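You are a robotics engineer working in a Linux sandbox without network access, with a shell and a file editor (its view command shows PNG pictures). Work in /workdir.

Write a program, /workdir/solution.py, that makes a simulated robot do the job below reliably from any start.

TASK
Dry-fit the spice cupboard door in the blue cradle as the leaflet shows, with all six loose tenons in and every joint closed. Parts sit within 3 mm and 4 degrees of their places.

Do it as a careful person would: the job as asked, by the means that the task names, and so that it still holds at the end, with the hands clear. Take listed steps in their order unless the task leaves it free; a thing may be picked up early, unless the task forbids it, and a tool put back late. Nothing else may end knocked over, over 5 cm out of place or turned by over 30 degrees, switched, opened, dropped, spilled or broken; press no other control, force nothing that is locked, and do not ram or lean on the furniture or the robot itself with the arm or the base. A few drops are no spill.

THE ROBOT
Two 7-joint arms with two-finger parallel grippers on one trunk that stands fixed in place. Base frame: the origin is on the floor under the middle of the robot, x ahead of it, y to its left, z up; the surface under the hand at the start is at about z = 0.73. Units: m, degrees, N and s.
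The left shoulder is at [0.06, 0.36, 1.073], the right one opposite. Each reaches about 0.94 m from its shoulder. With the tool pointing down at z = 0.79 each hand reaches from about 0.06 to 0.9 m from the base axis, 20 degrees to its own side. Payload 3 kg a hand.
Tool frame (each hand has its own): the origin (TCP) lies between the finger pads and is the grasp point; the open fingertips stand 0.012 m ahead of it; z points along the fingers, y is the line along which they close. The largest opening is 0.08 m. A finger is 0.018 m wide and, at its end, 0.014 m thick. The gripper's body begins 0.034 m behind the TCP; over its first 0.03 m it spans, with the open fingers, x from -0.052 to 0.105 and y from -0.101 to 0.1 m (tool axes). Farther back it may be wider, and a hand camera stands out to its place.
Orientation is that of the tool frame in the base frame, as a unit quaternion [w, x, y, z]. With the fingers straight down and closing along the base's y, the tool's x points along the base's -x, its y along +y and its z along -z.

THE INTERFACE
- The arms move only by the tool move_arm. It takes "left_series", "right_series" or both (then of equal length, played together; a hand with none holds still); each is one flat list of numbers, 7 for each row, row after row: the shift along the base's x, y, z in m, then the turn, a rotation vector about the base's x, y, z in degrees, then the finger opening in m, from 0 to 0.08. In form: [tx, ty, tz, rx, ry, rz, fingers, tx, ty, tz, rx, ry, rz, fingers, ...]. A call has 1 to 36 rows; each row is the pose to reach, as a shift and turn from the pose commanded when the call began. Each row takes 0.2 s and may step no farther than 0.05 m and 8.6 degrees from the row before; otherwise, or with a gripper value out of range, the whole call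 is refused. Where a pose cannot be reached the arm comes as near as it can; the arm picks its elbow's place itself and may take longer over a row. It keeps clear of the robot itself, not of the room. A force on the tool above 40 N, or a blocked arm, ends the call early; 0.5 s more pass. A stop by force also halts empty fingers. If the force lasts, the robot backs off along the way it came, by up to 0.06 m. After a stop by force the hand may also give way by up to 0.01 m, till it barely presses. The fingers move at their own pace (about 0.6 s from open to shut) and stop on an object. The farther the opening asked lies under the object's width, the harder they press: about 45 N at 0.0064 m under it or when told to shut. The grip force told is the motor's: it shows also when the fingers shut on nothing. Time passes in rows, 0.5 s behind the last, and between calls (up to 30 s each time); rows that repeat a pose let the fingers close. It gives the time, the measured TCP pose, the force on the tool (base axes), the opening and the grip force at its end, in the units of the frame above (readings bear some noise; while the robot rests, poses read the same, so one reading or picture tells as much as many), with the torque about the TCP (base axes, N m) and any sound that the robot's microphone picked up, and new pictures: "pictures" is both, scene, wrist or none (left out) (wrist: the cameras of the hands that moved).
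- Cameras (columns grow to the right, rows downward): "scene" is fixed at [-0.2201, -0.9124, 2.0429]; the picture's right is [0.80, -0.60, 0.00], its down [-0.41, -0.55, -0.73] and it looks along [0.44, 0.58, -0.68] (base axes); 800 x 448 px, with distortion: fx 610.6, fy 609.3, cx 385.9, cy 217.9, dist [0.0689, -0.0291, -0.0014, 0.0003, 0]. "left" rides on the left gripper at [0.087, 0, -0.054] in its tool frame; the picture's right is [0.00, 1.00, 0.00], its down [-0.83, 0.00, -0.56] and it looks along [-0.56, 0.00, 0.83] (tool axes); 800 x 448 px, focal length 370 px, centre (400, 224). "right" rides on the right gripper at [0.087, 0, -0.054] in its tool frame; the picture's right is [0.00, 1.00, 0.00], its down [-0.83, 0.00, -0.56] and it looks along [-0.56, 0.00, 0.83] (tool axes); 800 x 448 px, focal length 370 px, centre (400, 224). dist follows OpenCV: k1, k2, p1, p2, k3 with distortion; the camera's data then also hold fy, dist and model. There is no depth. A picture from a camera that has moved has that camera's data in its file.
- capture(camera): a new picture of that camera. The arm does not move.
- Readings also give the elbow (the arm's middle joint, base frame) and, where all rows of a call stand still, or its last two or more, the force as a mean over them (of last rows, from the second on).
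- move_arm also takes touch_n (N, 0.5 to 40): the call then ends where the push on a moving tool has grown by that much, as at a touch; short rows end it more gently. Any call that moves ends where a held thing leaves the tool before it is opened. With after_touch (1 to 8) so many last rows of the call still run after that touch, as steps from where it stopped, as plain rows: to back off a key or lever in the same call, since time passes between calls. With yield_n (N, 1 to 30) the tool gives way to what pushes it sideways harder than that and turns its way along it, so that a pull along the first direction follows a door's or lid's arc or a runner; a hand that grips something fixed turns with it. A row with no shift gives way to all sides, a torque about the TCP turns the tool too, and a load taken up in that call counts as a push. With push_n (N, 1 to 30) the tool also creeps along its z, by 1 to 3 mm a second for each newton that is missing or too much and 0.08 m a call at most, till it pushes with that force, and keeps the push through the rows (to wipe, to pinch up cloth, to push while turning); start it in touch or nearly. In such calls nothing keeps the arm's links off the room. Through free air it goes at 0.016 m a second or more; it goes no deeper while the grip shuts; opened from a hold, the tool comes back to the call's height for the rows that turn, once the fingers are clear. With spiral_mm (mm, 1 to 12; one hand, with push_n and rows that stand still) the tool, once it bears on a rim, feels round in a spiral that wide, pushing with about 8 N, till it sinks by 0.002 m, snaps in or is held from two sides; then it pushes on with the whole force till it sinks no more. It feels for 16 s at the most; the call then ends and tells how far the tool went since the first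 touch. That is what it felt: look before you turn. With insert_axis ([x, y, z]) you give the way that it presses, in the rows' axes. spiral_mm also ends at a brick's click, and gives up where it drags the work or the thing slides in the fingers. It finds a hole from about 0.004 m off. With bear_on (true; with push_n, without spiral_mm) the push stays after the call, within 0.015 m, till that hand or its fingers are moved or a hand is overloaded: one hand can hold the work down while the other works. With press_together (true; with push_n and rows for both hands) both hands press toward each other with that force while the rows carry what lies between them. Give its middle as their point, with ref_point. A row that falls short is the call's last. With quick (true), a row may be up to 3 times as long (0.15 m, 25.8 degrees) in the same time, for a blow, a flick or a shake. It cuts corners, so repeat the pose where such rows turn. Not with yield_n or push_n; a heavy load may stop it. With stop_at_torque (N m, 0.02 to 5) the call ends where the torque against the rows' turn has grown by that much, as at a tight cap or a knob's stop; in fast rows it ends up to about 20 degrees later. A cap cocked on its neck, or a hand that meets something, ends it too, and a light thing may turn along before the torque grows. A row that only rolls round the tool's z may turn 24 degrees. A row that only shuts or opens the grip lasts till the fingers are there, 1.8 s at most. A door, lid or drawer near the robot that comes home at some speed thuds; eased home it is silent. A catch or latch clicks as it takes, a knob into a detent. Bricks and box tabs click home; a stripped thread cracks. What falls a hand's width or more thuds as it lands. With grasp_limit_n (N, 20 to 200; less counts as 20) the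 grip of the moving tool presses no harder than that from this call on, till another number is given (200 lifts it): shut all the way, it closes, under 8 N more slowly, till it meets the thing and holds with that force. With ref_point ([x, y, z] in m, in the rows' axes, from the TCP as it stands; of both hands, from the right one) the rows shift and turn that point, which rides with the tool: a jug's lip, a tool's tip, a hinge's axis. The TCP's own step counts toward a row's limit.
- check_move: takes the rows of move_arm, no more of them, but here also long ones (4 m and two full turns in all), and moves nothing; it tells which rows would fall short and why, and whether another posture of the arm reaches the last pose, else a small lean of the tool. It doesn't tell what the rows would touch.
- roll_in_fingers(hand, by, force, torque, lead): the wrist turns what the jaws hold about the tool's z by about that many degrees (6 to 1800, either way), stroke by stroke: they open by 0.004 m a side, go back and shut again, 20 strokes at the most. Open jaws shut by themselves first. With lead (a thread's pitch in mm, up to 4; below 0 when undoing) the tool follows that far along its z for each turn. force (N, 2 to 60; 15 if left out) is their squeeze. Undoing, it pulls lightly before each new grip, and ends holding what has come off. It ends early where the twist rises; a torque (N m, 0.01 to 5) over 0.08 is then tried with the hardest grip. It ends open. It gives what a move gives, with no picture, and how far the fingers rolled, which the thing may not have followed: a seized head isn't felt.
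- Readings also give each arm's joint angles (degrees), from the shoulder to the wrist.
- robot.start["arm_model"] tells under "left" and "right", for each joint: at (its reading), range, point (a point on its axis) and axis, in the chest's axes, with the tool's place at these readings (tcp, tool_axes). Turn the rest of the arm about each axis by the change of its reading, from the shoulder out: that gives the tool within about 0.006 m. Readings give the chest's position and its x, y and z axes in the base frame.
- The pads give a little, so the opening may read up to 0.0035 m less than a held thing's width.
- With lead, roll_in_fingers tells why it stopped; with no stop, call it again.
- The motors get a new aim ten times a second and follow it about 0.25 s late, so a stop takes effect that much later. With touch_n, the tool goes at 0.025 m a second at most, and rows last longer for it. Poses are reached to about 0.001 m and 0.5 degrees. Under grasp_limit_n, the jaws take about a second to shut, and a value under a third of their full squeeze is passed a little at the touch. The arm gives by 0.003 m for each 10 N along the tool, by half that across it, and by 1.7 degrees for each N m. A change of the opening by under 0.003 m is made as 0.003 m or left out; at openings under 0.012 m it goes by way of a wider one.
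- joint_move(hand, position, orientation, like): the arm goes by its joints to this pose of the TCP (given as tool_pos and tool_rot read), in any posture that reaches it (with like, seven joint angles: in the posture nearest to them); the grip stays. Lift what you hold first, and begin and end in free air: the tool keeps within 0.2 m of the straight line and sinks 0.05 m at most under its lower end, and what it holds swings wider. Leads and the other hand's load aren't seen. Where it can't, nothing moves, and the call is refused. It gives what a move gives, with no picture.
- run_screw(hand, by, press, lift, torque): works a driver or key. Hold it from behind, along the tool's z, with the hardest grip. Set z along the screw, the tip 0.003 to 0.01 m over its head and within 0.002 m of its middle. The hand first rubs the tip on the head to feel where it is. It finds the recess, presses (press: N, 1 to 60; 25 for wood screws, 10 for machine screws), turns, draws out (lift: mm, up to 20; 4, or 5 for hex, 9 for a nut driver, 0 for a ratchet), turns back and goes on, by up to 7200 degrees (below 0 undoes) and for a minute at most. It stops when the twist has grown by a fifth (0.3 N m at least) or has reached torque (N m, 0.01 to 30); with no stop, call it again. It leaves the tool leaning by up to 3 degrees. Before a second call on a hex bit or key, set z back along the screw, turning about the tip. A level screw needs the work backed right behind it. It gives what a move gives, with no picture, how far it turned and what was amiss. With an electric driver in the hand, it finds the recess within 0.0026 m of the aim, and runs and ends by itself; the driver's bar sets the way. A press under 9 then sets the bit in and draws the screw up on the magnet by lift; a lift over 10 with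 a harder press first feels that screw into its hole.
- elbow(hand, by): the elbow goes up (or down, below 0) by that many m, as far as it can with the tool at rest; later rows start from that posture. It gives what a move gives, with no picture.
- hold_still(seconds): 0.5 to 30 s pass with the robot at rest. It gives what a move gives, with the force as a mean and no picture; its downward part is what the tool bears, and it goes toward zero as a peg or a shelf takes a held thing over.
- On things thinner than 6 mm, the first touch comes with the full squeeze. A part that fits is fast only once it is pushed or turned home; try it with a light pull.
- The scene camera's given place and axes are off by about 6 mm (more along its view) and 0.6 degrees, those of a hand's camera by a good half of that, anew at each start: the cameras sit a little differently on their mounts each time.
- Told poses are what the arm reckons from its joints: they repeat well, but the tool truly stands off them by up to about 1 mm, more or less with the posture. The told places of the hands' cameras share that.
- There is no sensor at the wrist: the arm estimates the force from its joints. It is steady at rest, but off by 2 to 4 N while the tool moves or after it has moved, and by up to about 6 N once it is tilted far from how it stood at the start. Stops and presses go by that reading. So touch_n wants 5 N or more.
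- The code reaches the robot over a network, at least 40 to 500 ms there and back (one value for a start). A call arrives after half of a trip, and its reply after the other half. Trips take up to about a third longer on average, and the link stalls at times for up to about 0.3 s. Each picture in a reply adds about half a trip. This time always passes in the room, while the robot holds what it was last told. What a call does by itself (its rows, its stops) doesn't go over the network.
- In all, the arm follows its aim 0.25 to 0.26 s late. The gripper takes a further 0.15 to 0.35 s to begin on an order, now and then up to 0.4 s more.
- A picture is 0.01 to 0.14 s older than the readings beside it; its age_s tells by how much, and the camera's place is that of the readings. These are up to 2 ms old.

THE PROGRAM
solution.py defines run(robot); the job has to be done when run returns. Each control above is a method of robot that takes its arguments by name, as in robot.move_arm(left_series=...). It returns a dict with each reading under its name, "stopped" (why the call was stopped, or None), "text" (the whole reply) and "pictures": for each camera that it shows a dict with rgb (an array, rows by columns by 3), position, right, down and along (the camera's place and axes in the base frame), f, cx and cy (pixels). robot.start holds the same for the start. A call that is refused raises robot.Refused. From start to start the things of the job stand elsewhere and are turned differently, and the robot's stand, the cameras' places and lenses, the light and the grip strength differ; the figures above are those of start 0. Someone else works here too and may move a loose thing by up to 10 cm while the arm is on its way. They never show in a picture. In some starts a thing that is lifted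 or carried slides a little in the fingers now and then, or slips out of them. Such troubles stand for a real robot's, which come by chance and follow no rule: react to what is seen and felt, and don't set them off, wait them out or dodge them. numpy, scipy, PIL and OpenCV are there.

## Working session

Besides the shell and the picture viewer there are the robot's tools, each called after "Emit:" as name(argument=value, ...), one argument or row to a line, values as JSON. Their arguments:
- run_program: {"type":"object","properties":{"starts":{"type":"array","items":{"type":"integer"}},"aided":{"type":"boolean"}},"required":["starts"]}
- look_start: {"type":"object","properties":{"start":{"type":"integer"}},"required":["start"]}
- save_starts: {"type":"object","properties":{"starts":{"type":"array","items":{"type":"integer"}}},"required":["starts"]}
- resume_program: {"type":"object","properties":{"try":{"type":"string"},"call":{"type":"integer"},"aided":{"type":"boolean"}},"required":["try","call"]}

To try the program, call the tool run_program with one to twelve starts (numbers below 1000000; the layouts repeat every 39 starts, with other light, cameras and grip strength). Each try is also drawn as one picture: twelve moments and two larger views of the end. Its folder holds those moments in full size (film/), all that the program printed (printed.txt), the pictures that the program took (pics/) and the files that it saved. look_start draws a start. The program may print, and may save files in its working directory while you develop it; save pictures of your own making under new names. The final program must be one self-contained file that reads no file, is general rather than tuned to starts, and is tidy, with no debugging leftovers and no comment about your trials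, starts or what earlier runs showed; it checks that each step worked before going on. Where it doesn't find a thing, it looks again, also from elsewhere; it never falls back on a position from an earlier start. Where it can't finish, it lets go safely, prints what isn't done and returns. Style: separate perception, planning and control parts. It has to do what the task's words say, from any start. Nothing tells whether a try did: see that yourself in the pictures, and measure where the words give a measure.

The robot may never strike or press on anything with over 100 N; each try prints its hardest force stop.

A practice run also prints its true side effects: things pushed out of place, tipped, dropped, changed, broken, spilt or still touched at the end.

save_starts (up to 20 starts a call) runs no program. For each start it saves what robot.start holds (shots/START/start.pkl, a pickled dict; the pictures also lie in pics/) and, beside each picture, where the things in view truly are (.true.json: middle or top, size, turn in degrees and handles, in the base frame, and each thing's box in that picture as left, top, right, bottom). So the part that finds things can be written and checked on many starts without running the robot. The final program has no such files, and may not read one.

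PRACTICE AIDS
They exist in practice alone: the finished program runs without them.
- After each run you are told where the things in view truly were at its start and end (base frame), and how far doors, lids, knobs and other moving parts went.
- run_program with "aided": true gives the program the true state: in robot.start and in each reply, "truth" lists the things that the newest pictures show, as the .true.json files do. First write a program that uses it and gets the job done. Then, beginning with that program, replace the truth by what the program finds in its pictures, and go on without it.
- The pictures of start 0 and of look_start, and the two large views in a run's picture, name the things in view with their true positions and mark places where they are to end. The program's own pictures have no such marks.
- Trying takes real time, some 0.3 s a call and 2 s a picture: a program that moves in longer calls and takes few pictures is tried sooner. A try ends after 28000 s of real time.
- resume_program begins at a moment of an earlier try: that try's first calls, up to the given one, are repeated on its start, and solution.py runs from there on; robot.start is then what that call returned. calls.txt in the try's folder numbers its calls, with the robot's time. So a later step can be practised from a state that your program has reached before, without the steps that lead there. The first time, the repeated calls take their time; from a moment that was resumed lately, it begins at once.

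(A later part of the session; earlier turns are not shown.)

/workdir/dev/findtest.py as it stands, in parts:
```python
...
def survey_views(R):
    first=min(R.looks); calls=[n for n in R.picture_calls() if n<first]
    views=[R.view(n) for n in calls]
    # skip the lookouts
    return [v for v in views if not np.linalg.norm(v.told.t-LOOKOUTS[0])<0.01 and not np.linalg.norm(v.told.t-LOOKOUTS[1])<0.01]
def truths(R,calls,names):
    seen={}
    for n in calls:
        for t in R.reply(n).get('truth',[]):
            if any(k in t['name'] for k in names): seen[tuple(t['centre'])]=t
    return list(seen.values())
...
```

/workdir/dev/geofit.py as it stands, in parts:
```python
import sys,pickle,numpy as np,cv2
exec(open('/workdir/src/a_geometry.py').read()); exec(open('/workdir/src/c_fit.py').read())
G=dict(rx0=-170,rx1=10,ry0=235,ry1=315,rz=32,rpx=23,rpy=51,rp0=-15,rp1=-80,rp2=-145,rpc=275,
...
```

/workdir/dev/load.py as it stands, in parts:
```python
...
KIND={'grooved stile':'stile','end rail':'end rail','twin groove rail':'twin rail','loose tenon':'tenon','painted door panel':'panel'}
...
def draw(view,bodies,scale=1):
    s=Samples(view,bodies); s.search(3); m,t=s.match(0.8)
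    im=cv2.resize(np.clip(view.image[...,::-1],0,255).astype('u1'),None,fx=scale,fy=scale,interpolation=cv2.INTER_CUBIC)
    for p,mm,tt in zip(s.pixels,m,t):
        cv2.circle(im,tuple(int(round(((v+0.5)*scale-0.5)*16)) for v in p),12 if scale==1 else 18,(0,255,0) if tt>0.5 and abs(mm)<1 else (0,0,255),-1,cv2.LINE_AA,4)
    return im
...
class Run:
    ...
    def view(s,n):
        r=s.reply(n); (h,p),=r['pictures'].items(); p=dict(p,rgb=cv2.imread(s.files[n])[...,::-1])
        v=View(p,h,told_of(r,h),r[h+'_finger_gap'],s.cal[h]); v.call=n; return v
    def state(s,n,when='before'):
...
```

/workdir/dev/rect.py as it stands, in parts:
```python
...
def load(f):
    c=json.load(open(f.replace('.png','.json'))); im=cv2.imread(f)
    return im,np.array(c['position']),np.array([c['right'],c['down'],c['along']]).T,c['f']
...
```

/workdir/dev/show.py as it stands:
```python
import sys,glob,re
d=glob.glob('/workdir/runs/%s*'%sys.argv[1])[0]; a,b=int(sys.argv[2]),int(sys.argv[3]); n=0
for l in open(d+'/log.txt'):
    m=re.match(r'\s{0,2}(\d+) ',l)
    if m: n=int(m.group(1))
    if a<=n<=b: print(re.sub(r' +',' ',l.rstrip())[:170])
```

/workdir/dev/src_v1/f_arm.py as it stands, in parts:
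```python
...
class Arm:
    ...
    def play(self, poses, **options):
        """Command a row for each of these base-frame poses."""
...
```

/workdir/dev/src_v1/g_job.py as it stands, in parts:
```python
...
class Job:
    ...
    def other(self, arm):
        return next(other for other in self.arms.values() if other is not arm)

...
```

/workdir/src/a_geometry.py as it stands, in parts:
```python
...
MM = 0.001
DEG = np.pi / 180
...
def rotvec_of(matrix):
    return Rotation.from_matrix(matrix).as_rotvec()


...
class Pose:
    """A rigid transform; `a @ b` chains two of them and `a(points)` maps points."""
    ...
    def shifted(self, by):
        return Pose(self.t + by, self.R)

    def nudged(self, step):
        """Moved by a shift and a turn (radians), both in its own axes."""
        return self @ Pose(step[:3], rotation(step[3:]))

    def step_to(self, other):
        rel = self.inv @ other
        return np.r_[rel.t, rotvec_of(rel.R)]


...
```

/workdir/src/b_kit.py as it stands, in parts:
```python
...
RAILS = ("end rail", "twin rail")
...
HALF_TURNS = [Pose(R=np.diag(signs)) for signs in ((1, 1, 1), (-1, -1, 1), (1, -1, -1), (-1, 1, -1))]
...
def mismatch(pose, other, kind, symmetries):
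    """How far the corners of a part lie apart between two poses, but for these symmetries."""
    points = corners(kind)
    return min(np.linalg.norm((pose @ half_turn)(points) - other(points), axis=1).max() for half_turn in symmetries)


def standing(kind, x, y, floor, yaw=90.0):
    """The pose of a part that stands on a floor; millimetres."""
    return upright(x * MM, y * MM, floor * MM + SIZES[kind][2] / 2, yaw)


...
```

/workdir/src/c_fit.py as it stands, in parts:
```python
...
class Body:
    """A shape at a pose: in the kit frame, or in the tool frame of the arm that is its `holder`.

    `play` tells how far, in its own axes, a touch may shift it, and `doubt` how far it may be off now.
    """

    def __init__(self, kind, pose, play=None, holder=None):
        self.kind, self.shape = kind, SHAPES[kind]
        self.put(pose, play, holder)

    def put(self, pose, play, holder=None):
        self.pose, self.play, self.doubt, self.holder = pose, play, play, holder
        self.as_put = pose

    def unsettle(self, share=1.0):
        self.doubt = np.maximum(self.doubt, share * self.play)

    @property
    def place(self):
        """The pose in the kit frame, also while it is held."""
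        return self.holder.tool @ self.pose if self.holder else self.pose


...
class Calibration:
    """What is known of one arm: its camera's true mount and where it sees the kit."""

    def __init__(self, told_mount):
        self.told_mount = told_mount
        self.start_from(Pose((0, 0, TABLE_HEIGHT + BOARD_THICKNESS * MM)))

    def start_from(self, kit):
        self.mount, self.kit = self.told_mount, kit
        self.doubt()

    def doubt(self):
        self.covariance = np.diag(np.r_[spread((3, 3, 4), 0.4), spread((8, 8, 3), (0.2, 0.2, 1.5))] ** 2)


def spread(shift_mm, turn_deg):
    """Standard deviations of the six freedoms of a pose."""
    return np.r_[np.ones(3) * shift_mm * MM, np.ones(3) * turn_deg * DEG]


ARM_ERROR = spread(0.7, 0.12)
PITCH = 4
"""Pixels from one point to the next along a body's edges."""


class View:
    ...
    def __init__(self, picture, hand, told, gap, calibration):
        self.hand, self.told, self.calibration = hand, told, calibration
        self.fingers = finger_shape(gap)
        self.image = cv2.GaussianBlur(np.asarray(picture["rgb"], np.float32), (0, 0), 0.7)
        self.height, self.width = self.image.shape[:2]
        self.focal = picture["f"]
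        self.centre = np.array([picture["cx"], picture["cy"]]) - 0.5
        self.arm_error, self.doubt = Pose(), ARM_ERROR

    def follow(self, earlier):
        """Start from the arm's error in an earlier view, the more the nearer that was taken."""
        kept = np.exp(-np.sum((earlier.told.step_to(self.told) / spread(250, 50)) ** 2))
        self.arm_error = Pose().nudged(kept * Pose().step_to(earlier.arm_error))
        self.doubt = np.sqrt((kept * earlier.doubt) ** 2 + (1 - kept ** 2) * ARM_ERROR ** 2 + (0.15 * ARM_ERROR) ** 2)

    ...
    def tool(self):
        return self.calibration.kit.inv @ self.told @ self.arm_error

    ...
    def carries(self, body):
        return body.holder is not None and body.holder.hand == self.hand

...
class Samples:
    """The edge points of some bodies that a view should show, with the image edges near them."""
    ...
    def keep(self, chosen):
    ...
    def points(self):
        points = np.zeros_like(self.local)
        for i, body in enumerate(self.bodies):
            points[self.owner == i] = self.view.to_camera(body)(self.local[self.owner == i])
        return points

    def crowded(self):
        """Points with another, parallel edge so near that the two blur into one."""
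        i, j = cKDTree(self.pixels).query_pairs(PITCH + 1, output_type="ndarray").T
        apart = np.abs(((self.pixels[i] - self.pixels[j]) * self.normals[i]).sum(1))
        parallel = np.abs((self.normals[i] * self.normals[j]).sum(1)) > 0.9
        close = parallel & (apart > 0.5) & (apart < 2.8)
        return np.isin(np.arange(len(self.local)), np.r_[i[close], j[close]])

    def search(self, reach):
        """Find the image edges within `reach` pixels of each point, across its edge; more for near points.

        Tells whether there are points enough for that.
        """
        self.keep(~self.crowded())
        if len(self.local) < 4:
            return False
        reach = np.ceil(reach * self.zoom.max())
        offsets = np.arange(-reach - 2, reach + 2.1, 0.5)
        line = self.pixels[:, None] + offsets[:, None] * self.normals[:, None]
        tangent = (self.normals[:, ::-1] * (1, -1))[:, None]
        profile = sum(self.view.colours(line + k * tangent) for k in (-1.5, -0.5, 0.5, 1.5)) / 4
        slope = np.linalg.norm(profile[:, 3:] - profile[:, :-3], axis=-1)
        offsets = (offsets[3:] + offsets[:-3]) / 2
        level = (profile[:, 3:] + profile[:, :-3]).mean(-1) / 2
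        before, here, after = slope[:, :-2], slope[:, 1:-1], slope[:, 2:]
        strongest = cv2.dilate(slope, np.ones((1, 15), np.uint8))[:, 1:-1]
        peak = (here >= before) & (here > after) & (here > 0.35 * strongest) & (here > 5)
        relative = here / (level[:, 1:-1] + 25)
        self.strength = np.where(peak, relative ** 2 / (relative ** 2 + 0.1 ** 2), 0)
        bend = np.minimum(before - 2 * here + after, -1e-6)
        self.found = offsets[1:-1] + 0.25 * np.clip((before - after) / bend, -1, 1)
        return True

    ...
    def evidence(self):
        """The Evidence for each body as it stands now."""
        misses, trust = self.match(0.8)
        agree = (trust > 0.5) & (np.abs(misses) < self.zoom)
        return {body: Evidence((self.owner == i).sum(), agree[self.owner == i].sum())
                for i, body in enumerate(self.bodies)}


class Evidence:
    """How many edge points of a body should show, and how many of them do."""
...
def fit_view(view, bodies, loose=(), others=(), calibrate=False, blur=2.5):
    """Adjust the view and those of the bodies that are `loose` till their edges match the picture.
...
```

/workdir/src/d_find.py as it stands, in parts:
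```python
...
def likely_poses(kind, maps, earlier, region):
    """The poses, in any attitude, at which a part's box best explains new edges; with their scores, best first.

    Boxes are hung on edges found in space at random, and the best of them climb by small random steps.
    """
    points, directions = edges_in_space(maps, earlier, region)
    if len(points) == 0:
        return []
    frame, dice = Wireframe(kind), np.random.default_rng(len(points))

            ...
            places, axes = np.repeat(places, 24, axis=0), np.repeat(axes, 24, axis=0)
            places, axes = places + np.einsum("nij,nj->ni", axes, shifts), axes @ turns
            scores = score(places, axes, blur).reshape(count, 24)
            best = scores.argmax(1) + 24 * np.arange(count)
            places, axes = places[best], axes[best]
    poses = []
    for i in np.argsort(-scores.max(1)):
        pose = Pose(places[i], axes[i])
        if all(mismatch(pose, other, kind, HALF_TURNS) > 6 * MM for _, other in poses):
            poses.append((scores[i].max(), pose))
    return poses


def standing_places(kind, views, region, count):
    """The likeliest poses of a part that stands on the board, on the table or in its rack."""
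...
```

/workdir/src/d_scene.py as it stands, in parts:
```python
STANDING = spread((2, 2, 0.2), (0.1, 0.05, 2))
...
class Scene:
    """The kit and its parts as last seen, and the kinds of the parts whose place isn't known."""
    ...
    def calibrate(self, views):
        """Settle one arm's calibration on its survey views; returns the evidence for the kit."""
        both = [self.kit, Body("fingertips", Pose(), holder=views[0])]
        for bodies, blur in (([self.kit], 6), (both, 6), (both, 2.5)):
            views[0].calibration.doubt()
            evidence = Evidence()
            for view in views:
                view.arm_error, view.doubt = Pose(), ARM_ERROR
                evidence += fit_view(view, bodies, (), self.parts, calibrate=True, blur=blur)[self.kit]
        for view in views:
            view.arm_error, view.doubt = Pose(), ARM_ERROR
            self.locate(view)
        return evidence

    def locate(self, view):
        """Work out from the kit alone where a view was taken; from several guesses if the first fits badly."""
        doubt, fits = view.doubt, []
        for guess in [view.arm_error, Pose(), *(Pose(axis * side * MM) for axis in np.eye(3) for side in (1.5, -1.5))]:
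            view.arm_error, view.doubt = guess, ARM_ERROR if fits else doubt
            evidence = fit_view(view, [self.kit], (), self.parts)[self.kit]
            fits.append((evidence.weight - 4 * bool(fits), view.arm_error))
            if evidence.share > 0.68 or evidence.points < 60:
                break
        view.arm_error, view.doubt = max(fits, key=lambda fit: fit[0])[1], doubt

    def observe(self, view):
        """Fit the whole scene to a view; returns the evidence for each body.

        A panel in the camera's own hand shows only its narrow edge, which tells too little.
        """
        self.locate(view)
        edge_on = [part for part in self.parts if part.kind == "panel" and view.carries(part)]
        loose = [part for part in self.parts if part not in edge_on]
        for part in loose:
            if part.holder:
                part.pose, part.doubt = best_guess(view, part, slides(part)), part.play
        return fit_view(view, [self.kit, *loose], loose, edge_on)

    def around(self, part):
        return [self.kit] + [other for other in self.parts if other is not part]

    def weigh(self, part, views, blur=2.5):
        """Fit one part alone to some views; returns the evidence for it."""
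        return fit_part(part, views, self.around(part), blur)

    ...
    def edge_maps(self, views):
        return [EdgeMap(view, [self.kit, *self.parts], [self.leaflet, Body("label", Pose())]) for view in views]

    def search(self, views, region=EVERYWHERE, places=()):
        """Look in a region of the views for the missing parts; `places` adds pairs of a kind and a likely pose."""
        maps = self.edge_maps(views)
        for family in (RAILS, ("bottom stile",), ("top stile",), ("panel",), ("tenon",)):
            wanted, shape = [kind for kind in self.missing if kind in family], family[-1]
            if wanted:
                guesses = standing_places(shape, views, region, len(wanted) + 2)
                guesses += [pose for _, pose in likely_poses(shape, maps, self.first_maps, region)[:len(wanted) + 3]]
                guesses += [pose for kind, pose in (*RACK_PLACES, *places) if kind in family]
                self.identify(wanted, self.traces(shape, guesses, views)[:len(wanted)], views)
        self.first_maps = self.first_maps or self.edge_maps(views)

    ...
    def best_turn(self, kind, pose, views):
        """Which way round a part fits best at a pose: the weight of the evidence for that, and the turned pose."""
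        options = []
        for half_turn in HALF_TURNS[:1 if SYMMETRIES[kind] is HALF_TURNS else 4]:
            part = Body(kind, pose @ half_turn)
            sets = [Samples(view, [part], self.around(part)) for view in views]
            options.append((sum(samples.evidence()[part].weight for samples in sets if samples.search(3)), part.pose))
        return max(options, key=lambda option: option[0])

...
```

View /workdir/v/a.png

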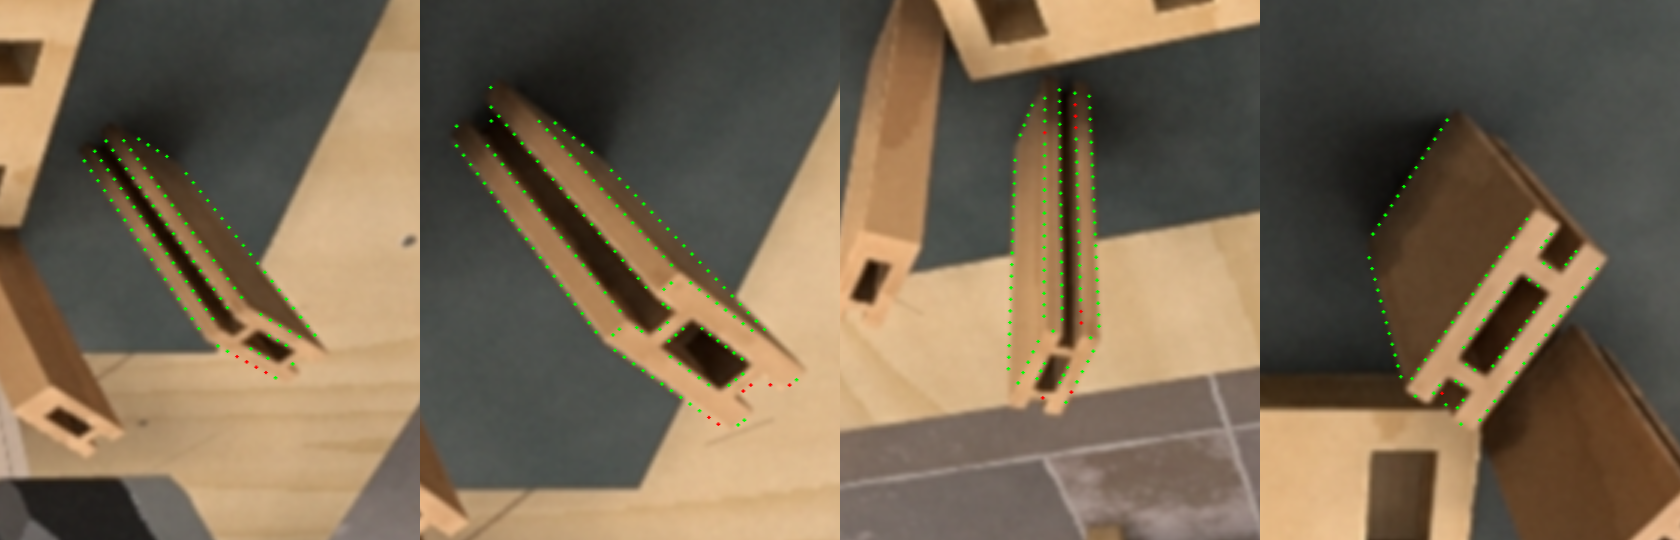

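```bash
cd /workdir; cat > /tmp/s.py <<'E'
__name__='x'
exec(open('/workdir/dev/findtest.py').read())
crowd=Samples.crowded
def counts(pose,views,others):
    out=[]
    for mode in (0,1):
        Samples.crowded=crowd if mode==0 else (lambda s: np.zeros(len(s.local),bool))
        row=[]
        for k,h in (('twin rail',0),('end rail',0),('end rail',1)):
            b=Body(k,pose@HALF_TURNS[h]); sets=[Samples(v,[b],others) for v in views]
            e=sum((s.evidence()[b] for s in sets if s.search(3)),Evidence()); row.append((e.agreeing,e.points-e.agreeing))
        out.append(row)
    Samples.crowded=crowd
    return np.array(out)
D=[]
for name in sys.argv[1:]:
    R=Run(name); sc=Scene(); views=survey_views(R)
    for v in views: sc.locate(v)
    TT=truths(R,[v.call for v in views],['rail']); parts=[]
    for T in TT:
        c=(np.array(T['centre'])-R.origin)*1000; k=KIND[T['name']]
        if any(np.linalg.norm(p.pose.t-c/1000)<0.01 for p in parts): continue
        parts.append(Body(k,standing(k,c[0],c[1],c[2]-62.5,T['yaw']),STANDING))
    sc.parts+=parts
    for p in parts:
        sc.weigh(p,views,4); sc.weigh(p,views); D.append(('survey',name,p.kind,counts(p.pose,views,sc.around(p))))
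    for n in sorted(R.looks):
        l=R.looks[n]
        if not any('rail' in x[0] and x[4] and not x[3] and x[2][0]>0.0015 for x in l['after']): continue
        v,s2,f=R.state(n,'after')
        for p in f:
            if 'rail' in p.kind and not p.holder and p.play[0]>0.0015 and np.linalg.norm((p.pose.t-v.tool.t)[:2])<0.02:
                D.append(('near' if v.tool.t[2]<0.13 else 'above',name+' %d'%n,p.kind,counts(p.pose,[v],s2.around(p))))
pickle.dump(D,open('/tmp/id_%s.pkl'%sys.argv[1][:3],'wb'))
E
export OMP_NUM_THREADS=1 OPENBLAS_NUM_THREADS=1; (python3 /tmp/s.py $(ls runs | grep 013_) & python3 /tmp/s.py $(ls runs | grep 014_); wait); cat > /tmp/t.py <<'E'
import pickle,numpy as np
np.set_printoptions(linewidth=200,suppress=True)
D=pickle.load(open('/tmp/id_013.pkl','rb'))+pickle.load(open('/tmp/id_014.pkl','rb'))
for what in ('survey','above','near'):
  for mode,a in ((0,1),(0,0.3),(1,1),(1,0.3)):
    for kind in ('twin rail','end rail'):
        M=[]
        for w,n,k,c in D:
            if w!=what or k!=kind: continue
            s=a*c[mode,:,0]-c[mode,:,1]; i=0 if k=='twin rail' else 1
            M.append(s[i]-np.delete(s,i).max())
        print(what,mode,a,kind,len(M),np.sort(M)[:7].round().astype(int),int(np.median(M)))
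E
python3 /tmp/t.py
```

```text
survey 0 1 twin rail 18 [-20 -13  -9   4  16  18  21] 31
survey 0 1 end rail 36 [12 17 29 32 36 40 46] 132
survey 0 0.3 twin rail 18 [ 0  1  3  5  6 10 10] 16
survey 0 0.3 end rail 36 [ 5 11 16 23 24 26 33] 106
survey 1 1 twin rail 18 [ 4 16 20 21 29 33 44] 50
survey 1 1 end rail 36 [17 26 30 32 32 34 36] 115
survey 1 0.3 twin rail 18 [-13   3   4   9  10  13  13] 16
survey 1 0.3 end rail 36 [11 17 23 24 27 33 38] 122
above 0 1 twin rail 26 [-84 -12   0   7   7   7  11] 13
above 0 1 end rail 38 [12 13 13 13 13 15 15] 70
above 0 0.3 twin rail 26 [-85 -12   0   3   4   4   4] 6
above 0 0.3 end rail 38 [ 9  9 10 10 11 12 12] 64
above 1 1 twin rail 26 [-90 -12   1   2   8  11  12] 17
above 1 1 end rail 38 [15 17 17 17 18 19 20] 75
above 1 0.3 twin rail 26 [-91 -12  -2  -1   3   4   4] 7
above 1 0.3 end rail 38 [11 14 14 15 15 16 17] 69
near 0 1 twin rail 21 [0 0 0 0 0 0 0] 0
near 0 1 end rail 35 [0 0 0 0 0 0 0] 128
near 0 0.3 twin rail 21 [0 0 0 0 0 0 0] 0
near 0 0.3 end rail 35 [0 0 0 0 0 0 0] 118
near 1 1 twin rail 21 [0 0 0 0 0 0 0] 0
near 1 1 end rail 35 [0 0 0 0 0 0 0] 133
near 1 0.3 twin rail 21 [0 0 0 0 0 0 0] 0
near 1 0.3 end rail 35 [0 0 0 0 0 0 0] 124
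```

```bash
cd /workdir; cat >> /tmp/t.py <<'E'
for w,n,k,c in D:
    if w=='above' and k=='twin rail':
        s=c[1,:,0]-c[1,:,1]
        if s[0]-s[1:].max()<5: print(n,c[1].tolist())
E
python3 /tmp/t.py | tail -4; python3 dev/show.py 013_start104 118 126 | cut -c1-150 | head; cat > /tmp/s.py <<'E'
__name__='x'
exec(open('/workdir/dev/findtest.py').read())
R=Run('014_start108'); sc=Scene(); views=survey_views(R)
for v in views:
    sc.locate(v); e=fit_view(v,[sc.kit],(),sc.parts)[sc.kit]; print(v.hand,v.call,e.points,'%.2f'%e.share,v.arm_error.t*1000,rotvec_of(v.arm_error.R)/DEG)
prev={}
for n in sorted(R.looks):
    v,s2,f=R.state(n,'before'); l=R.looks[n]
    if v.hand in prev: v.follow(prev[v.hand])
    a=v.arm_error; s2.locate(v); e=fit_view(v,[s2.kit],(),s2.parts)[s2.kit]; prev[v.hand]=v
    if n in (74,81,97,245,269,291,322): print(n,v.hand,'prior',a.t*1000,'old',l['arm_error'][0]*1000,'new',v.arm_error.t*1000,rotvec_of(v.arm_error.R)/DEG,e.points,'%.2f'%e.share)
E
python3 /tmp/s.py; grep calibrated runs/014_start108/log.txt
```

```text
013_start103 67 [[62, 195], [62, 183], [62, 183]]
013_start103 146 [[40, 264], [37, 261], [38, 172]]
014_start111 151 [[260, 8], [255, 5], [180, 14]]
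014_start118 73 [[309, 6], [306, 4], [203, 13]]
118 look l tcp[-108.5 338.2 155.5] arm[-0.1 0.2 0.4] kit 655/0.93
 end rail 205/0.92 at[-107.7 337.6 62.7] moved[ 0.8 -0.3 0.1 -0.1 0.1 0.5] err[ 0.3 -0.4 0.7] yaw-0 tilt0
120 look l tcp[-107.5 337.2 111.7] arm[-0.4 0.4 -0. ] kit 500/0.91
 end rail 204/0.96 at[-107.7 337.5 63.1] moved[ 0. -0. 0.4 0. 0.1 -0.4] err[ 0.3 -0.5 1.1] yaw-1 tilt0
122 grip 0 gap 19.9 force 44.5
123 !! stopped in row 5 (left hand): the held thing left the tool; the commanded pose is now the measured one None ['stopped in row 5 (left hand): the
123 MISHAP the left arm was stopped: stopped in row 5 (left hand): the held thing left the tool; the commanded pose is now the measured one
123 NOTE recover end rail held tool [-107.3 337.1 147. ] gap 0.0 clock 234.0
left 5 1318 0.81 [1.02 0.31 1.02] [ 0.14  0.   -0.03]
left 7 802 0.82 [ 1.04 -0.56  0.05] [ 0.07 -0.28 -0.08]
left 9 834 0.89 [0.24 0.8  0.05] [0.09 0.09 0.04]
left 11 860 0.79 [-0.08 -0.18 -0.81] [-0.03  0.17 -0.06]
left 13 839 0.90 [ 0.02  1.88 -1.71] [-0.04  0.12 -0.03]
left 15 1044 0.92 [ 0.77 -0.16  1.02] [ 0.08 -0.32 -0.1 ]
right 18 1272 0.88 [ 0.33 -0.27  0.2 ] [-0.04  0.1  -0.01]
right 20 817 0.86 [1.08 0.38 0.18] [-0.01 -0.18  0.  ]
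right 22 862 0.82 [ 0.06  0.14 -0.67] [-0.03  0.14 -0.09]
right 24 907 0.93 [-0.05 -0.01 -0.52] [0.12 0.13 0.04]
right 26 1076 0.92 [ 1.13 -0.27  0.56] [ 0.07 -0.1   0.04]
74 left prior [ 0.03 -0.    0.01] old [ 2.32 -0.38  2.57] new [ 2.15 -3.    1.96] [ 0.44 -0.14  0.15] 761 0.81
81 left prior [ 2.04 -0.7   0.68] old [ 1.59 -0.95  0.97] new [ 1.77 -0.95  0.95] [ 0.07 -0.07 -0.09] 423 0.63
97 left prior [ 0.13 -0.12  0.07] old [1.92 1.39 2.85] new [ 2.51 -3.46  1.92] [ 0.61 -0.25  0.32] 514 0.83
245 left prior [0.01 0.01 0.  ] old [ 2.33 -4.09  1.11] new [ 2.2  -4.51  1.25] [-0.82  0.28 -0.66] 919 0.46
269 left prior [-0.02 -0.02 -0.01] old [ 1.8  -3.13  2.08] new [ 1.82 -3.06  2.15] [ 0.45 -0.08  0.01] 1091 0.87
291 left prior [ 0.01 -0.12 -0.03] old [ 4.68 -1.66 -2.2 ] new [ 1.65 -3.48  2.18] [ 0.45 -0.17  0.07] 787 0.87
322 left prior [ 1.71 -0.5   0.87] old [ 1.67 -0.79  1.28] new [ 1.72 -0.28  1.17] [0.57 0.21 0.02] 162 0.38
 15 calibrated left 6 views 5698/0.85 mount [-0.5  1.   1.2  0.2 -0.3  0.1] kit [684.  162.2 738.3] [ 0.2  0.1 -0.3] arm mean [ 0.4  0.3 -0. ] sd [0.3 0.7 0.9]
 26 calibrated right 5 views 4937/0.88 mount [ 0.2 -3.9 -1.2 -0.2 -0.1  0. ] kit [685.6 160.3 739.5] [0.1 0.  0.1] arm mean [ 0.5 -0.  -0. ] sd [0.4 0.2 0.4]
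```

```bash
cd /workdir; python3 - <<'E'
p='src/c_fit.py'; s=open(p).read()
s=s.replace('''        self.mount, self.kit = self.told_mount, kit
        self.doubt()
''','''        self.mount, self.kit = self.told_mount, kit
        self.errors = []
        self.doubt()
''')
s=s.replace('''    """What is known of one arm: its camera's true mount and where it sees the kit."""
''','''    """What is known of one arm: its camera's true mount, where it sees the kit, and its `errors` at some poses."""
''')
s=s.replace('''        self.covariance = np.diag(np.r_[spread((3, 3, 4), 0.4), spread((8, 8, 3), (0.2, 0.2, 1.5))] ** 2)
''','''        self.covariance = np.diag(np.r_[spread((3, 3, 4), 0.4), spread((8, 8, 3), (0.2, 0.2, 1.5))] ** 2)

    def error_near(self, told):
        """The arm's likely error at a pose, and the doubt of that, from the nearest pose at which it is known."""
        kept, error, doubt = 0, Pose(), ARM_ERROR
        for other, *known in self.errors:
            nearness = np.exp(-np.sum((other.step_to(told) / spread(250, 50)) ** 2))
            if nearness > 0.97 * kept:
                kept, (error, doubt) = nearness, known
        return (Pose().nudged(kept * Pose().step_to(error)),
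                np.sqrt((kept * doubt) ** 2 + (1 - kept ** 2) * ARM_ERROR ** 2 + (0.15 * ARM_ERROR) ** 2))
''')
a=s.index('        self.arm_error, self.doubt = Pose(), ARM_ERROR\n\n    def follow'); b=s.index('    @property\n    def tool(self):')
s=s[:a]+'        self.arm_error, self.doubt = calibration.error_near(told)\n\n'+s[b:]
s=s.replace('''    def search(self, reach):
        """Find the image edges within `reach` pixels of each point, across its edge; more for near points.

        Tells whether there are points enough for that.
        """
        self.keep(~self.crowded())
''','''    def search(self, reach, crowded_too=False):
        """Find the image edges within `reach` pixels of each point, across its edge; more for near points.

        Tells whether there are points enough for that.
        """
        self.keep(crowded_too | ~self.crowded())
''')
open(p,'w').write(s)

p='src/d_scene.py'; s=open(p).read()
a=s.index('        for view in views:\n            view.arm_error, view.doubt = Pose(), ARM_ERROR\n            self.locate(view)'); b=s.index('    def observe(self')
s=s[:a]+'''        for view in views:
            view.arm_error, view.doubt = Pose(), ARM_ERROR
            self.locate(view)
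        return evidence

    def locate(self, view):
        """Work out from the kit alone where a view was taken; from more guesses while that fits badly."""
        expected, doubt, fits = view.arm_error, view.doubt, []
        for shift in [np.zeros(3)] * 2 + [axis * side * MM for axis in np.eye(3) for side in (3, -3)]:
            view.arm_error, view.doubt = expected.shifted(shift), ARM_ERROR * 2 if fits else doubt
            evidence = fit_view(view, [self.kit], (), self.parts, blur=5 if fits else 2.5)[self.kit]
            fits.append((evidence.weight - 15 * bool(fits), evidence.share, view.arm_error, view.doubt))
            if evidence.share > 0.72 or evidence.points < 60:
                break
        _, share, view.arm_error, fitted_doubt = max(fits, key=lambda fit: fit[0])
        if share > 0.65:
            view.calibration.errors.append((view.told, view.arm_error, fitted_doubt))
        view.doubt = doubt

'''+s[b:]
s=s.replace("if samples.search(3)), part.pose))","if samples.search(3, crowded_too=True)), part.pose))")
s=s.replace('''            options.append((sum(samples.evidence()[part].weight for samples in sets if samples.search(3, crowded_too=True)), part.pose))
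''','''            sets = [samples for samples in sets if samples.search(3, crowded_too=True)]
            options.append((sum(samples.evidence()[part].weight for samples in sets), part.pose))
''')
s=s.replace('''        maps = self.edge_maps(views)
        for family in (RAILS, ("bottom stile",), ("top stile",), ("panel",), ("tenon",)):''','''        for family in (("bottom stile",), ("top stile",), ("panel",), RAILS, ("tenon",)):''')
s=s.replace('''                guesses = standing_places(shape, views, region, len(wanted) + 2)
                guesses += [pose for _, pose in likely_poses(shape, maps, self.first_maps, region)[:len(wanted) + 3]]
''','''                guesses = standing_places(shape, views, region, len(wanted) + 2)
                guesses += likely_poses(shape, self.edge_maps(views), self.first_maps, region)[:len(wanted) + 3]
''')
open(p,'w').write(s)

p='src/d_find.py'; s=open(p).read()
s=s.replace('''new edges; with their scores, best first.''','''new edges, best first.''')
s=s.replace('''for _, other in poses):
            poses.append((scores[i].max(), pose))''','''for other in poses):
            poses.append(pose)''')
open(p,'w').write(s)
E
cat > dev/looktest.py <<'E'
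__name__='x'
exec(open('/workdir/dev/findtest.py').read())
for name in sys.argv[1:]:
    R=Run(name); sc=Scene(); t0=time.time(); out=[]
    for v in survey_views(R): sc.locate(v)
    for n in sorted(R.looks):
        v,s2,f=R.state(n,'before'); l=R.looks[n]
        for p in s2.parts:
            if p.holder and v.carries(p): p.holder=type('H',(),{'hand':v.hand,'tool':property(lambda s,v=v:v.tool)})()
        ev=s2.observe(v); e=ev[s2.kit]
        if e.share<0.62 and e.points>60: out.append('%d kit %d/%.2f'%(n,e.points,e.share))
        d=np.linalg.norm(v.arm_error.t-l['arm_error'][0])*1000
        if d>1.0: out.append('%d arm %.1f(%.2f)'%(n,d,e.share))
        for p,a in zip(s2.parts,l['after']):
            if p in f and p in ev:
                d=mismatch(p.pose,Pose(*a[1]),p.kind,HALF_TURNS[:1])*1000
                if d>1.5 or ev[p].share<0.5: out.append('%d %s%s %.1f %d/%.2f'%(n,'H' if p.holder else '',p.kind[:6],d,ev[p].points,ev[p].share))
    print(name[-3:],'%.1fs/look'%((time.time()-t0)/len(R.looks)),'; '.join(out),flush=True)
E
export OMP_NUM_THREADS=1 OPENBLAS_NUM_THREADS=1; (python3 dev/looktest.py $(ls runs | grep 014_ | head -5) > /tmp/o1 2>&1 & python3 dev/looktest.py $(ls runs | grep 014_ | tail -5) > /tmp/o2 2>&1; wait); cat /tmp/o1 /tmp/o2
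```

```text
108 0.4s/look 74 arm 2.7(0.82); 97 arm 5.0(0.82); 126 tenon 0.4 0/0.00; 128 tenon 0.0 0/0.00; 141 tenon 0.0 0/0.00; 151 tenon 0.0 0/0.00; 153 tenon 0.0 0/0.00; 167 tenon 0.0 0/0.00; 178 tenon 0.0 0/0.00; 180 tenon 0.0 0/0.00; 193 tenon 0.0 0/0.00; 202 Hpanel 1.5 111/0.92; 245 arm 2.0(0.79); 251 tenon 0.0 0/0.00; 253 tenon 0.0 0/0.00; 267 tenon 0.0 0/0.00; 267 tenon 0.2 20/0.45; 274 tenon 0.0 0/0.00; 276 tenon 0.0 0/0.00; 289 tenon 0.0 0/0.00; 291 arm 5.6(0.87); 296 tenon 0.0 0/0.00; 298 tenon 0.0 0/0.00; 318 tenon 0.0 0/0.00; 322 kit 162/0.49; 327 tenon 0.0 0/0.00; 327 tenon 0.0 0/0.00; 327 bottom 0.0 0/0.00; 327 twin r 0.0 0/0.00; 331 tenon 0.0 0/0.00; 331 tenon 0.0 0/0.00; 331 bottom 0.0 0/0.00; 331 twin r 0.0 0/0.00; 336 tenon 0.0 0/0.00; 336 tenon 0.0 0/0.00; 336 bottom 0.0 0/0.00; 336 twin r 0.0 0/0.00; 341 tenon 0.0 0/0.00; 341 tenon 0.0 0/0.00; 341 bottom 0.0 0/0.00; 341 twin r 0.0 0/0.00; 346 tenon 0.0 0/0.00; 346 tenon 0.0 0/0.00; 346 bottom 0.0 0/0.00; 346 twin r 0.0 0/0.00; 351 tenon 0.0 0/0.00; 351 tenon 0.0 0/0.00; 351 bottom 0.0 0/0.00; 351 twin r 0.0 0/0.00; 356 tenon 0.0 0/0.00; 356 tenon 0.0 0/0.00; 356 bottom 0.0 0/0.00; 356 twin r 0.0 0/0.00; 361 tenon 0.0 0/0.00; 361 tenon 0.0 0/0.00; 361 bottom 0.0 0/0.00; 361 twin r 0.0 0/0.00; 366 tenon 0.0 0/0.00; 366 tenon 0.0 0/0.00; 366 bottom 0.0 0/0.00; 366 twin r 0.0 0/0.00; 367 Htop st 0.2 201/0.43; 388 tenon 0.0 0/0.00; 388 tenon 0.0 0/0.00; 388 bottom 0.0 0/0.00; 388 top st 0.3 166/0.27; 388 twin r 0.0 0/0.00; 391 tenon 0.0 0/0.00; 391 tenon 0.0 0/0.00; 400 tenon 0.0 0/0.00; 400 tenon 0.0 0/0.00
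109 0.3s/look 146 tenon 0.0 0/0.00; 159 tenon 0.0 0/0.00; 169 tenon 0.0 0/0.00; 171 tenon 0.0 0/0.00; 185 tenon 0.0 0/0.00; 195 tenon 0.0 0/0.00; 197 tenon 0.0 0/0.00; 210 tenon 0.0 0/0.00; 289 tenon 0.0 0/0.00; 291 tenon 0.0 0/0.00; 305 tenon 0.0 0/0.00; 312 tenon 0.0 0/0.00; 314 tenon 0.0 0/0.00; 328 tenon 0.0 0/0.00; 336 tenon 0.0 0/0.00; 338 tenon 0.0 0/0.00; 352 tenon 0.0 0/0.00; 362 tenon 0.0 0/0.00; 362 tenon 0.0 0/0.00; 362 bottom 0.0 0/0.00; 366 tenon 0.0 0/0.00; 366 tenon 0.0 0/0.00; 366 bottom 0.0 0/0.00; 380 tenon 0.0 0/0.00; 380 tenon 0.0 0/0.00; 380 bottom 0.0 0/0.00; 380 twin r 0.0 0/0.00; 383 tenon 0.0 0/0.00; 383 tenon 0.0 0/0.00; 393 tenon 0.0 0/0.00; 393 tenon 0.0 0/0.00; 404 tenon 0.0 0/0.00; 404 tenon 0.0 0/0.00
110 0.3s/look 148 tenon 0.0 0/0.00; 150 tenon 0.0 0/0.00; 163 tenon 0.0 0/0.00; 172 tenon 0.0 0/0.00; 174 tenon 0.0 0/0.00; 187 tenon 0.0 0/0.00; 200 tenon 0.1 0/0.00; 212 tenon 0.0 0/0.00; 225 Hpanel 1.9 92/0.78; 240 panel 4.4 122/0.76; 274 tenon 0.0 0/0.00; 276 tenon 0.0 0/0.00; 289 tenon 0.0 0/0.00; 296 tenon 0.0 0/0.00; 298 tenon 0.0 0/0.00; 311 tenon 0.0 0/0.00; 311 tenon 0.1 10/0.40
111 0.3s/look 135 tenon 0.0 0/0.00; 148 tenon 0.0 0/0.00; 158 tenon 0.0 0/0.00; 160 tenon 0.0 0/0.00; 174 tenon 0.0 0/0.00; 182 tenon 0.0 0/0.00; 182 bottom 0.0 0/0.00; 182 twin r 0.0 0/0.00; 186 tenon 0.0 0/0.00; 186 twin r 0.0 0/0.00; 199 tenon 0.0 0/0.00; 199 bottom 0.0 0/0.00; 208 tenon 0.0 0/0.00; 210 tenon 0.0 0/0.00; 210 Htenon 7.3 41/0.98; 224 tenon 0.0 0/0.00; 232 tenon 0.0 0/0.00; 234 tenon 0.0 0/0.00; 248 tenon 0.0 0/0.00
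112 0.3s/look 155 tenon 0.0 0/0.00; 168 tenon 0.0 0/0.00; 177 tenon 0.0 0/0.00; 179 tenon 0.0 0/0.00; 192 tenon 0.0 0/0.00; 206 tenon 0.0 0/0.00; 220 tenon 0.0 0/0.00; 222 panel 3.6 92/0.98; 227 tenon 0.0 0/0.00; 227 twin r 0.0 0/0.00; 231 tenon 0.0 0/0.00; 244 tenon 0.0 0/0.00; 244 bottom 0.0 0/0.00; 254 Hpanel 1.9 111/0.83; 293 tenon 0.0 0/0.00; 295 tenon 0.0 0/0.00; 309 tenon 0.0 0/0.00; 317 tenon 0.0 0/0.00; 319 tenon 0.0 0/0.00; 323 tenon 0.0 0/0.00; 327 tenon 0.0 0/0.00; 331 tenon 0.0 0/0.00; 346 tenon 0.0 0/0.00; 353 tenon 0.0 0/0.00; 355 tenon 0.0 0/0.00; 369 tenon 0.0 0/0.00
113 0.3s/look 129 tenon 0.0 0/0.00; 143 tenon 0.0 0/0.00; 154 tenon 0.0 0/0.00; 156 tenon 0.0 0/0.00; 169 tenon 0.0 0/0.00; 178 tenon 0.0 0/0.00; 180 tenon 0.0 0/0.00; 194 tenon 0.0 0/0.00; 196 panel 0.0 101/0.47; 202 tenon 0.0 0/0.00; 202 bottom 0.0 0/0.00; 202 twin r 0.0 69/0.43; 206 tenon 0.0 0/0.00; 219 tenon 0.0 0/0.00; 229 Hpanel 2.1 110/0.94; 253 tenon 0.0 0/0.00; 255 tenon 0.0 0/0.00; 269 tenon 0.0 0/0.00; 276 tenon 0.0 0/0.00; 278 tenon 0.0 0/0.00; 292 tenon 0.0 0/0.00; 300 tenon 0.0 0/0.00; 302 tenon 0.0 0/0.00; 306 tenon 0.0 0/0.00; 306 end ra 3.0 140/0.63; 310 tenon 0.0 0/0.00; 310 end ra 2.4 140/0.48; 324 tenon 0.0 0/0.00; 329 kit 159/0.52; 334 tenon 0.0 0/0.00; 334 tenon 0.0 0/0.00; 334 bottom 0.0 0/0.00; 338 tenon 0.0 0/0.00; 338 tenon 0.0 0/0.00; 338 bottom 0.0 0/0.00; 352 tenon 0.0 0/0.00; 352 tenon 0.0 0/0.00; 352 bottom 0.0 0/0.00; 352 twin r 0.0 0/0.00; 355 tenon 0.0 0/0.00; 355 tenon 0.0 0/0.00; 364 tenon 0.0 0/0.00; 364 tenon 0.0 0/0.00; 374 tenon 0.0 0/0.00; 374 tenon 0.0 0/0.00
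114 0.3s/look 127 tenon 0.0 0/0.00; 129 tenon 0.0 0/0.00; 143 tenon 0.0 0/0.00; 154 tenon 0.0 0/0.00; 166 tenon 0.0 0/0.00; 168 panel 0.4 115/0.44; 178 Hpanel 1.5 96/0.77; 190 panel 3.9 51/0.82; 199 tenon 0.0 0/0.00; 201 tenon 0.0 0/0.00; 205 tenon 0.0 0/0.00; 219 tenon 0.0 0/0.00; 219 tenon 0.4 9/0.44; 226 tenon 0.0 0/0.00; 228 tenon 0.0 0/0.00; 241 tenon 0.0 0/0.00
115 0.3s/look 129 tenon 0.0 0/0.00; 143 tenon 0.0 0/0.00; 153 tenon 0.0 0/0.00; 155 tenon 0.0 0/0.00; 169 tenon 0.0 0/0.00; 179 tenon 0.0 0/0.00; 181 tenon 0.0 0/0.00; 194 tenon 0.0 0/0.00; 197 panel 0.1 93/0.48; 202 tenon 0.0 0/0.00; 206 tenon 0.0 0/0.00; 220 tenon 0.0 0/0.00; 220 bottom 0.0 0/0.00; 254 tenon 0.0 0/0.00; 256 tenon 0.0 0/0.00; 270 tenon 0.0 0/0.00; 277 tenon 0.0 0/0.00; 279 tenon 0.0 0/0.00; 283 tenon 0.0 0/0.00; 297 tenon 0.0 0/0.00; 305 tenon 0.0 0/0.00; 307 tenon 0.0 0/0.00; 322 tenon 0.0 0/0.00; 332 tenon 0.0 0/0.00; 332 tenon 0.0 0/0.00; 332 bottom 0.0 0/0.00; 336 tenon 0.0 0/0.00; 336 tenon 0.0 0/0.00; 336 bottom 0.0 0/0.00; 350 tenon 0.0 0/0.00; 350 tenon 0.0 0/0.00; 350 bottom 0.0 0/0.00; 350 twin r 0.0 0/0.00; 353 tenon 0.0 0/0.00; 353 tenon 0.0 0/0.00; 363 tenon 0.0 0/0.00; 363 tenon 0.0 0/0.00; 373 tenon 0.0 0/0.00; 373 tenon 0.0 0/0.00
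116 0.3s/look 160 tenon 0.0 0/0.00; 162 tenon 0.0 0/0.00; 176 tenon 0.0 0/0.00; 187 tenon 0.0 0/0.00; 189 tenon 0.0 0/0.00; 202 tenon 0.0 0/0.00; 211 tenon 0.0 0/0.00; 213 tenon 0.0 0/0.00; 228 tenon 0.0 0/0.00; 258 Hpanel 2.4 101/0.79; 394 tenon 0.1 32/0.09
118 0.3s/look 244 tenon 0.0 0/0.00; 257 tenon 0.0 0/0.00; 267 tenon 0.0 0/0.00; 269 tenon 0.0 0/0.00; 282 tenon 0.0 0/0.00; 294 tenon 0.0 0/0.00; 296 tenon 0.0 0/0.00; 309 tenon 0.0 0/0.00; 311 panel 4.0 83/0.99; 346 tenon 0.0 0/0.00; 346 bottom 0.0 0/0.00; 346 twin r 0.0 0/0.00; 350 tenon 0.0 0/0.00; 350 bottom 0.0 0/0.00; 350 twin r 0.0 0/0.00; 363 tenon 0.0 0/0.00; 363 bottom 0.0 0/0.00; 372 tenon 0.0 0/0.00; 374 tenon 0.0 0/0.00; 387 tenon 0.0 0/0.00
```

```bash
cd /workdir; sed -i 's/if d>1.5 or ev\[p\].share<0.5:/if ev[p].points>12 and (d>1.5 or ev[p].share<0.5):/' dev/looktest.py; python3 dev/show.py 014_start113 300 326 | grep -v -E "low:|grip" | cut -c1-140; cat > /tmp/s.py <<'E'
__name__='x'
exec(open('/workdir/dev/findtest.py').read())
R=Run('014_start113'); ims=[]
for n in (306,310):
    v,sc,f=R.state(n,'after'); ims.append(draw(v,[sc.kit]+sc.parts,2)[:700,400:1200])
cv2.imwrite('/workdir/v/a.png',np.hstack(ims))
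E
python3 /tmp/s.py
```

```text
300 look r tcp[ 0.4 -141.6 243.5] arm[-0.2 -0. -0.6] kit 661/0.88
 HELD tenon 28/0.75 at[ 0.4 -141. 228.2] moved[ 0.4 -0. 0.1 -0. -0. -0. ] err[-0.6 -0. 1.2] yaw-0 tilt1
302 look r tcp[ 0.3 -141.5 222.6] arm[-0.2 -0.1 -0.8] kit 684/0.86
 HELD tenon 56/0.95 at[ 0.3 -140.9 207.3] moved[ 0.4 -0. 0.1 0. -0. 0. ] err[-0.7 0.1 1.3] yaw-0 tilt1
303 push 14.5 -> 17.7 off [ 0.6 -0.2] F[-2.8, 1.0, 6.4] at [ -0. -141.5]
304 push 36.0 -> 35.8 off [ 0.3 -0.4] F[0.3, 0.2, -3.4] at [ -0. -141.5]
306 look r tcp[ 0.4 -142. 222.5] arm[-0.1 0. -0.7] kit 684/0.86
 HELD tenon 59/0.90 at[ 0.4 -141.3 207.2] moved[ 0.5 -0. 0.1 0. -0.1 0. ] err[-0.6 -0.3 1.2] yaw-0 tilt1
 end rail 142/0.50 at[ -0.3 -141.4 120.2] moved[-0.2 0.4 0. -0.1 -0.1 1.8] err[-0.3 0.6 -7.8] yaw+2 tilt0
307 push 14.5 -> 17.5 off [0.1 0.2] F[-0.8, 0.2, 3.1] at [ -0.3 -141.4]
308 push 36.0 -> 36.1 off [-0.1 0.3] F[-1.5, 1.4, -3.3] at [ -0.3 -141.4]
310 look r tcp[ -0.7 -141.9 222.6] arm[-0.2 -0. -0.9] kit 687/0.86
 HELD tenon 56/0.91 at[ -0.7 -141.1 207.4] moved[ 0.6 -0. 0.1 0. -0.2 0. ] err[-0.7 -0.1 1.4] yaw-0 tilt1
 end rail 141/0.55 at[ 0.2 -141.5 120.3] moved[-0.1 -0.6 0. -0. -0. -2.7] err[ 0.2 0.5 -7.7] yaw-1 tilt0
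311 push 14.5 -> 17.4 off [ 0.3 -0.1] F[-1.0, -0.9, 3.2] at [ -0.8 -142.4]
312 push 2.0 -> 11.8 off [1. 0.1] F[-2.0, -1.7, 14.4] at [ -0.8 -142.4]
313 push 10.8 -> 11.6 off [-0.2 0.1] F[0.0, 0.3, 2.3] at [ -0.8 -142.4]
317 push -3.0 -> 7.0 off [ 0.6 -0. ] F[0.8, 0.4, 17.9] at [ 0. -142.8]
318 push -9.2 -> 1.3 off [-1.9 -0.3] F[1.1, 0.9, 15.5] at [ 0. -142.8]
319 push -16.4 -> 0.3 off [-1.5 -0.5] F[0.7, 0.8, 27.2] at [ 0. -142.8]
320 push -18.5 -> 0.2 off [-1.4 -0.4] F[0.5, 0.1, 31.2] at [ 0. -142.8]
321 push -0.3 -> 0.8 off [-1. -0.3] F[-0.8, 1.8, 1.2] at [ 0. -142.8]
322 PRESSED upper right tenon proud 0.2
324 look r tcp[ -0.5 -142.6 251. ] arm[-0.1 0. -1. ] kit 744/0.91
 tenon 11/0.91 at[ -0.1 -141.1 181.1] moved[ 0.3 0.1 0.1 -0.3 0.3 0.6] err[-0.1 0.9 0.1] yaw+1 tilt2
 end rail 121/0.93 at[ 0.2 -141.9 120.3] moved[-0.4 0.1 0. 0.1 0. 1. ] err[0.2 0.1 1.3] yaw-0 tilt0
325 === top stile at [-120.3 -0.3] -> top stile [0. 0.] by left grasp [180. 0. 0.] [0. 0. 8.5] open 42 cost 0.0 clock 620.6 real 806
```

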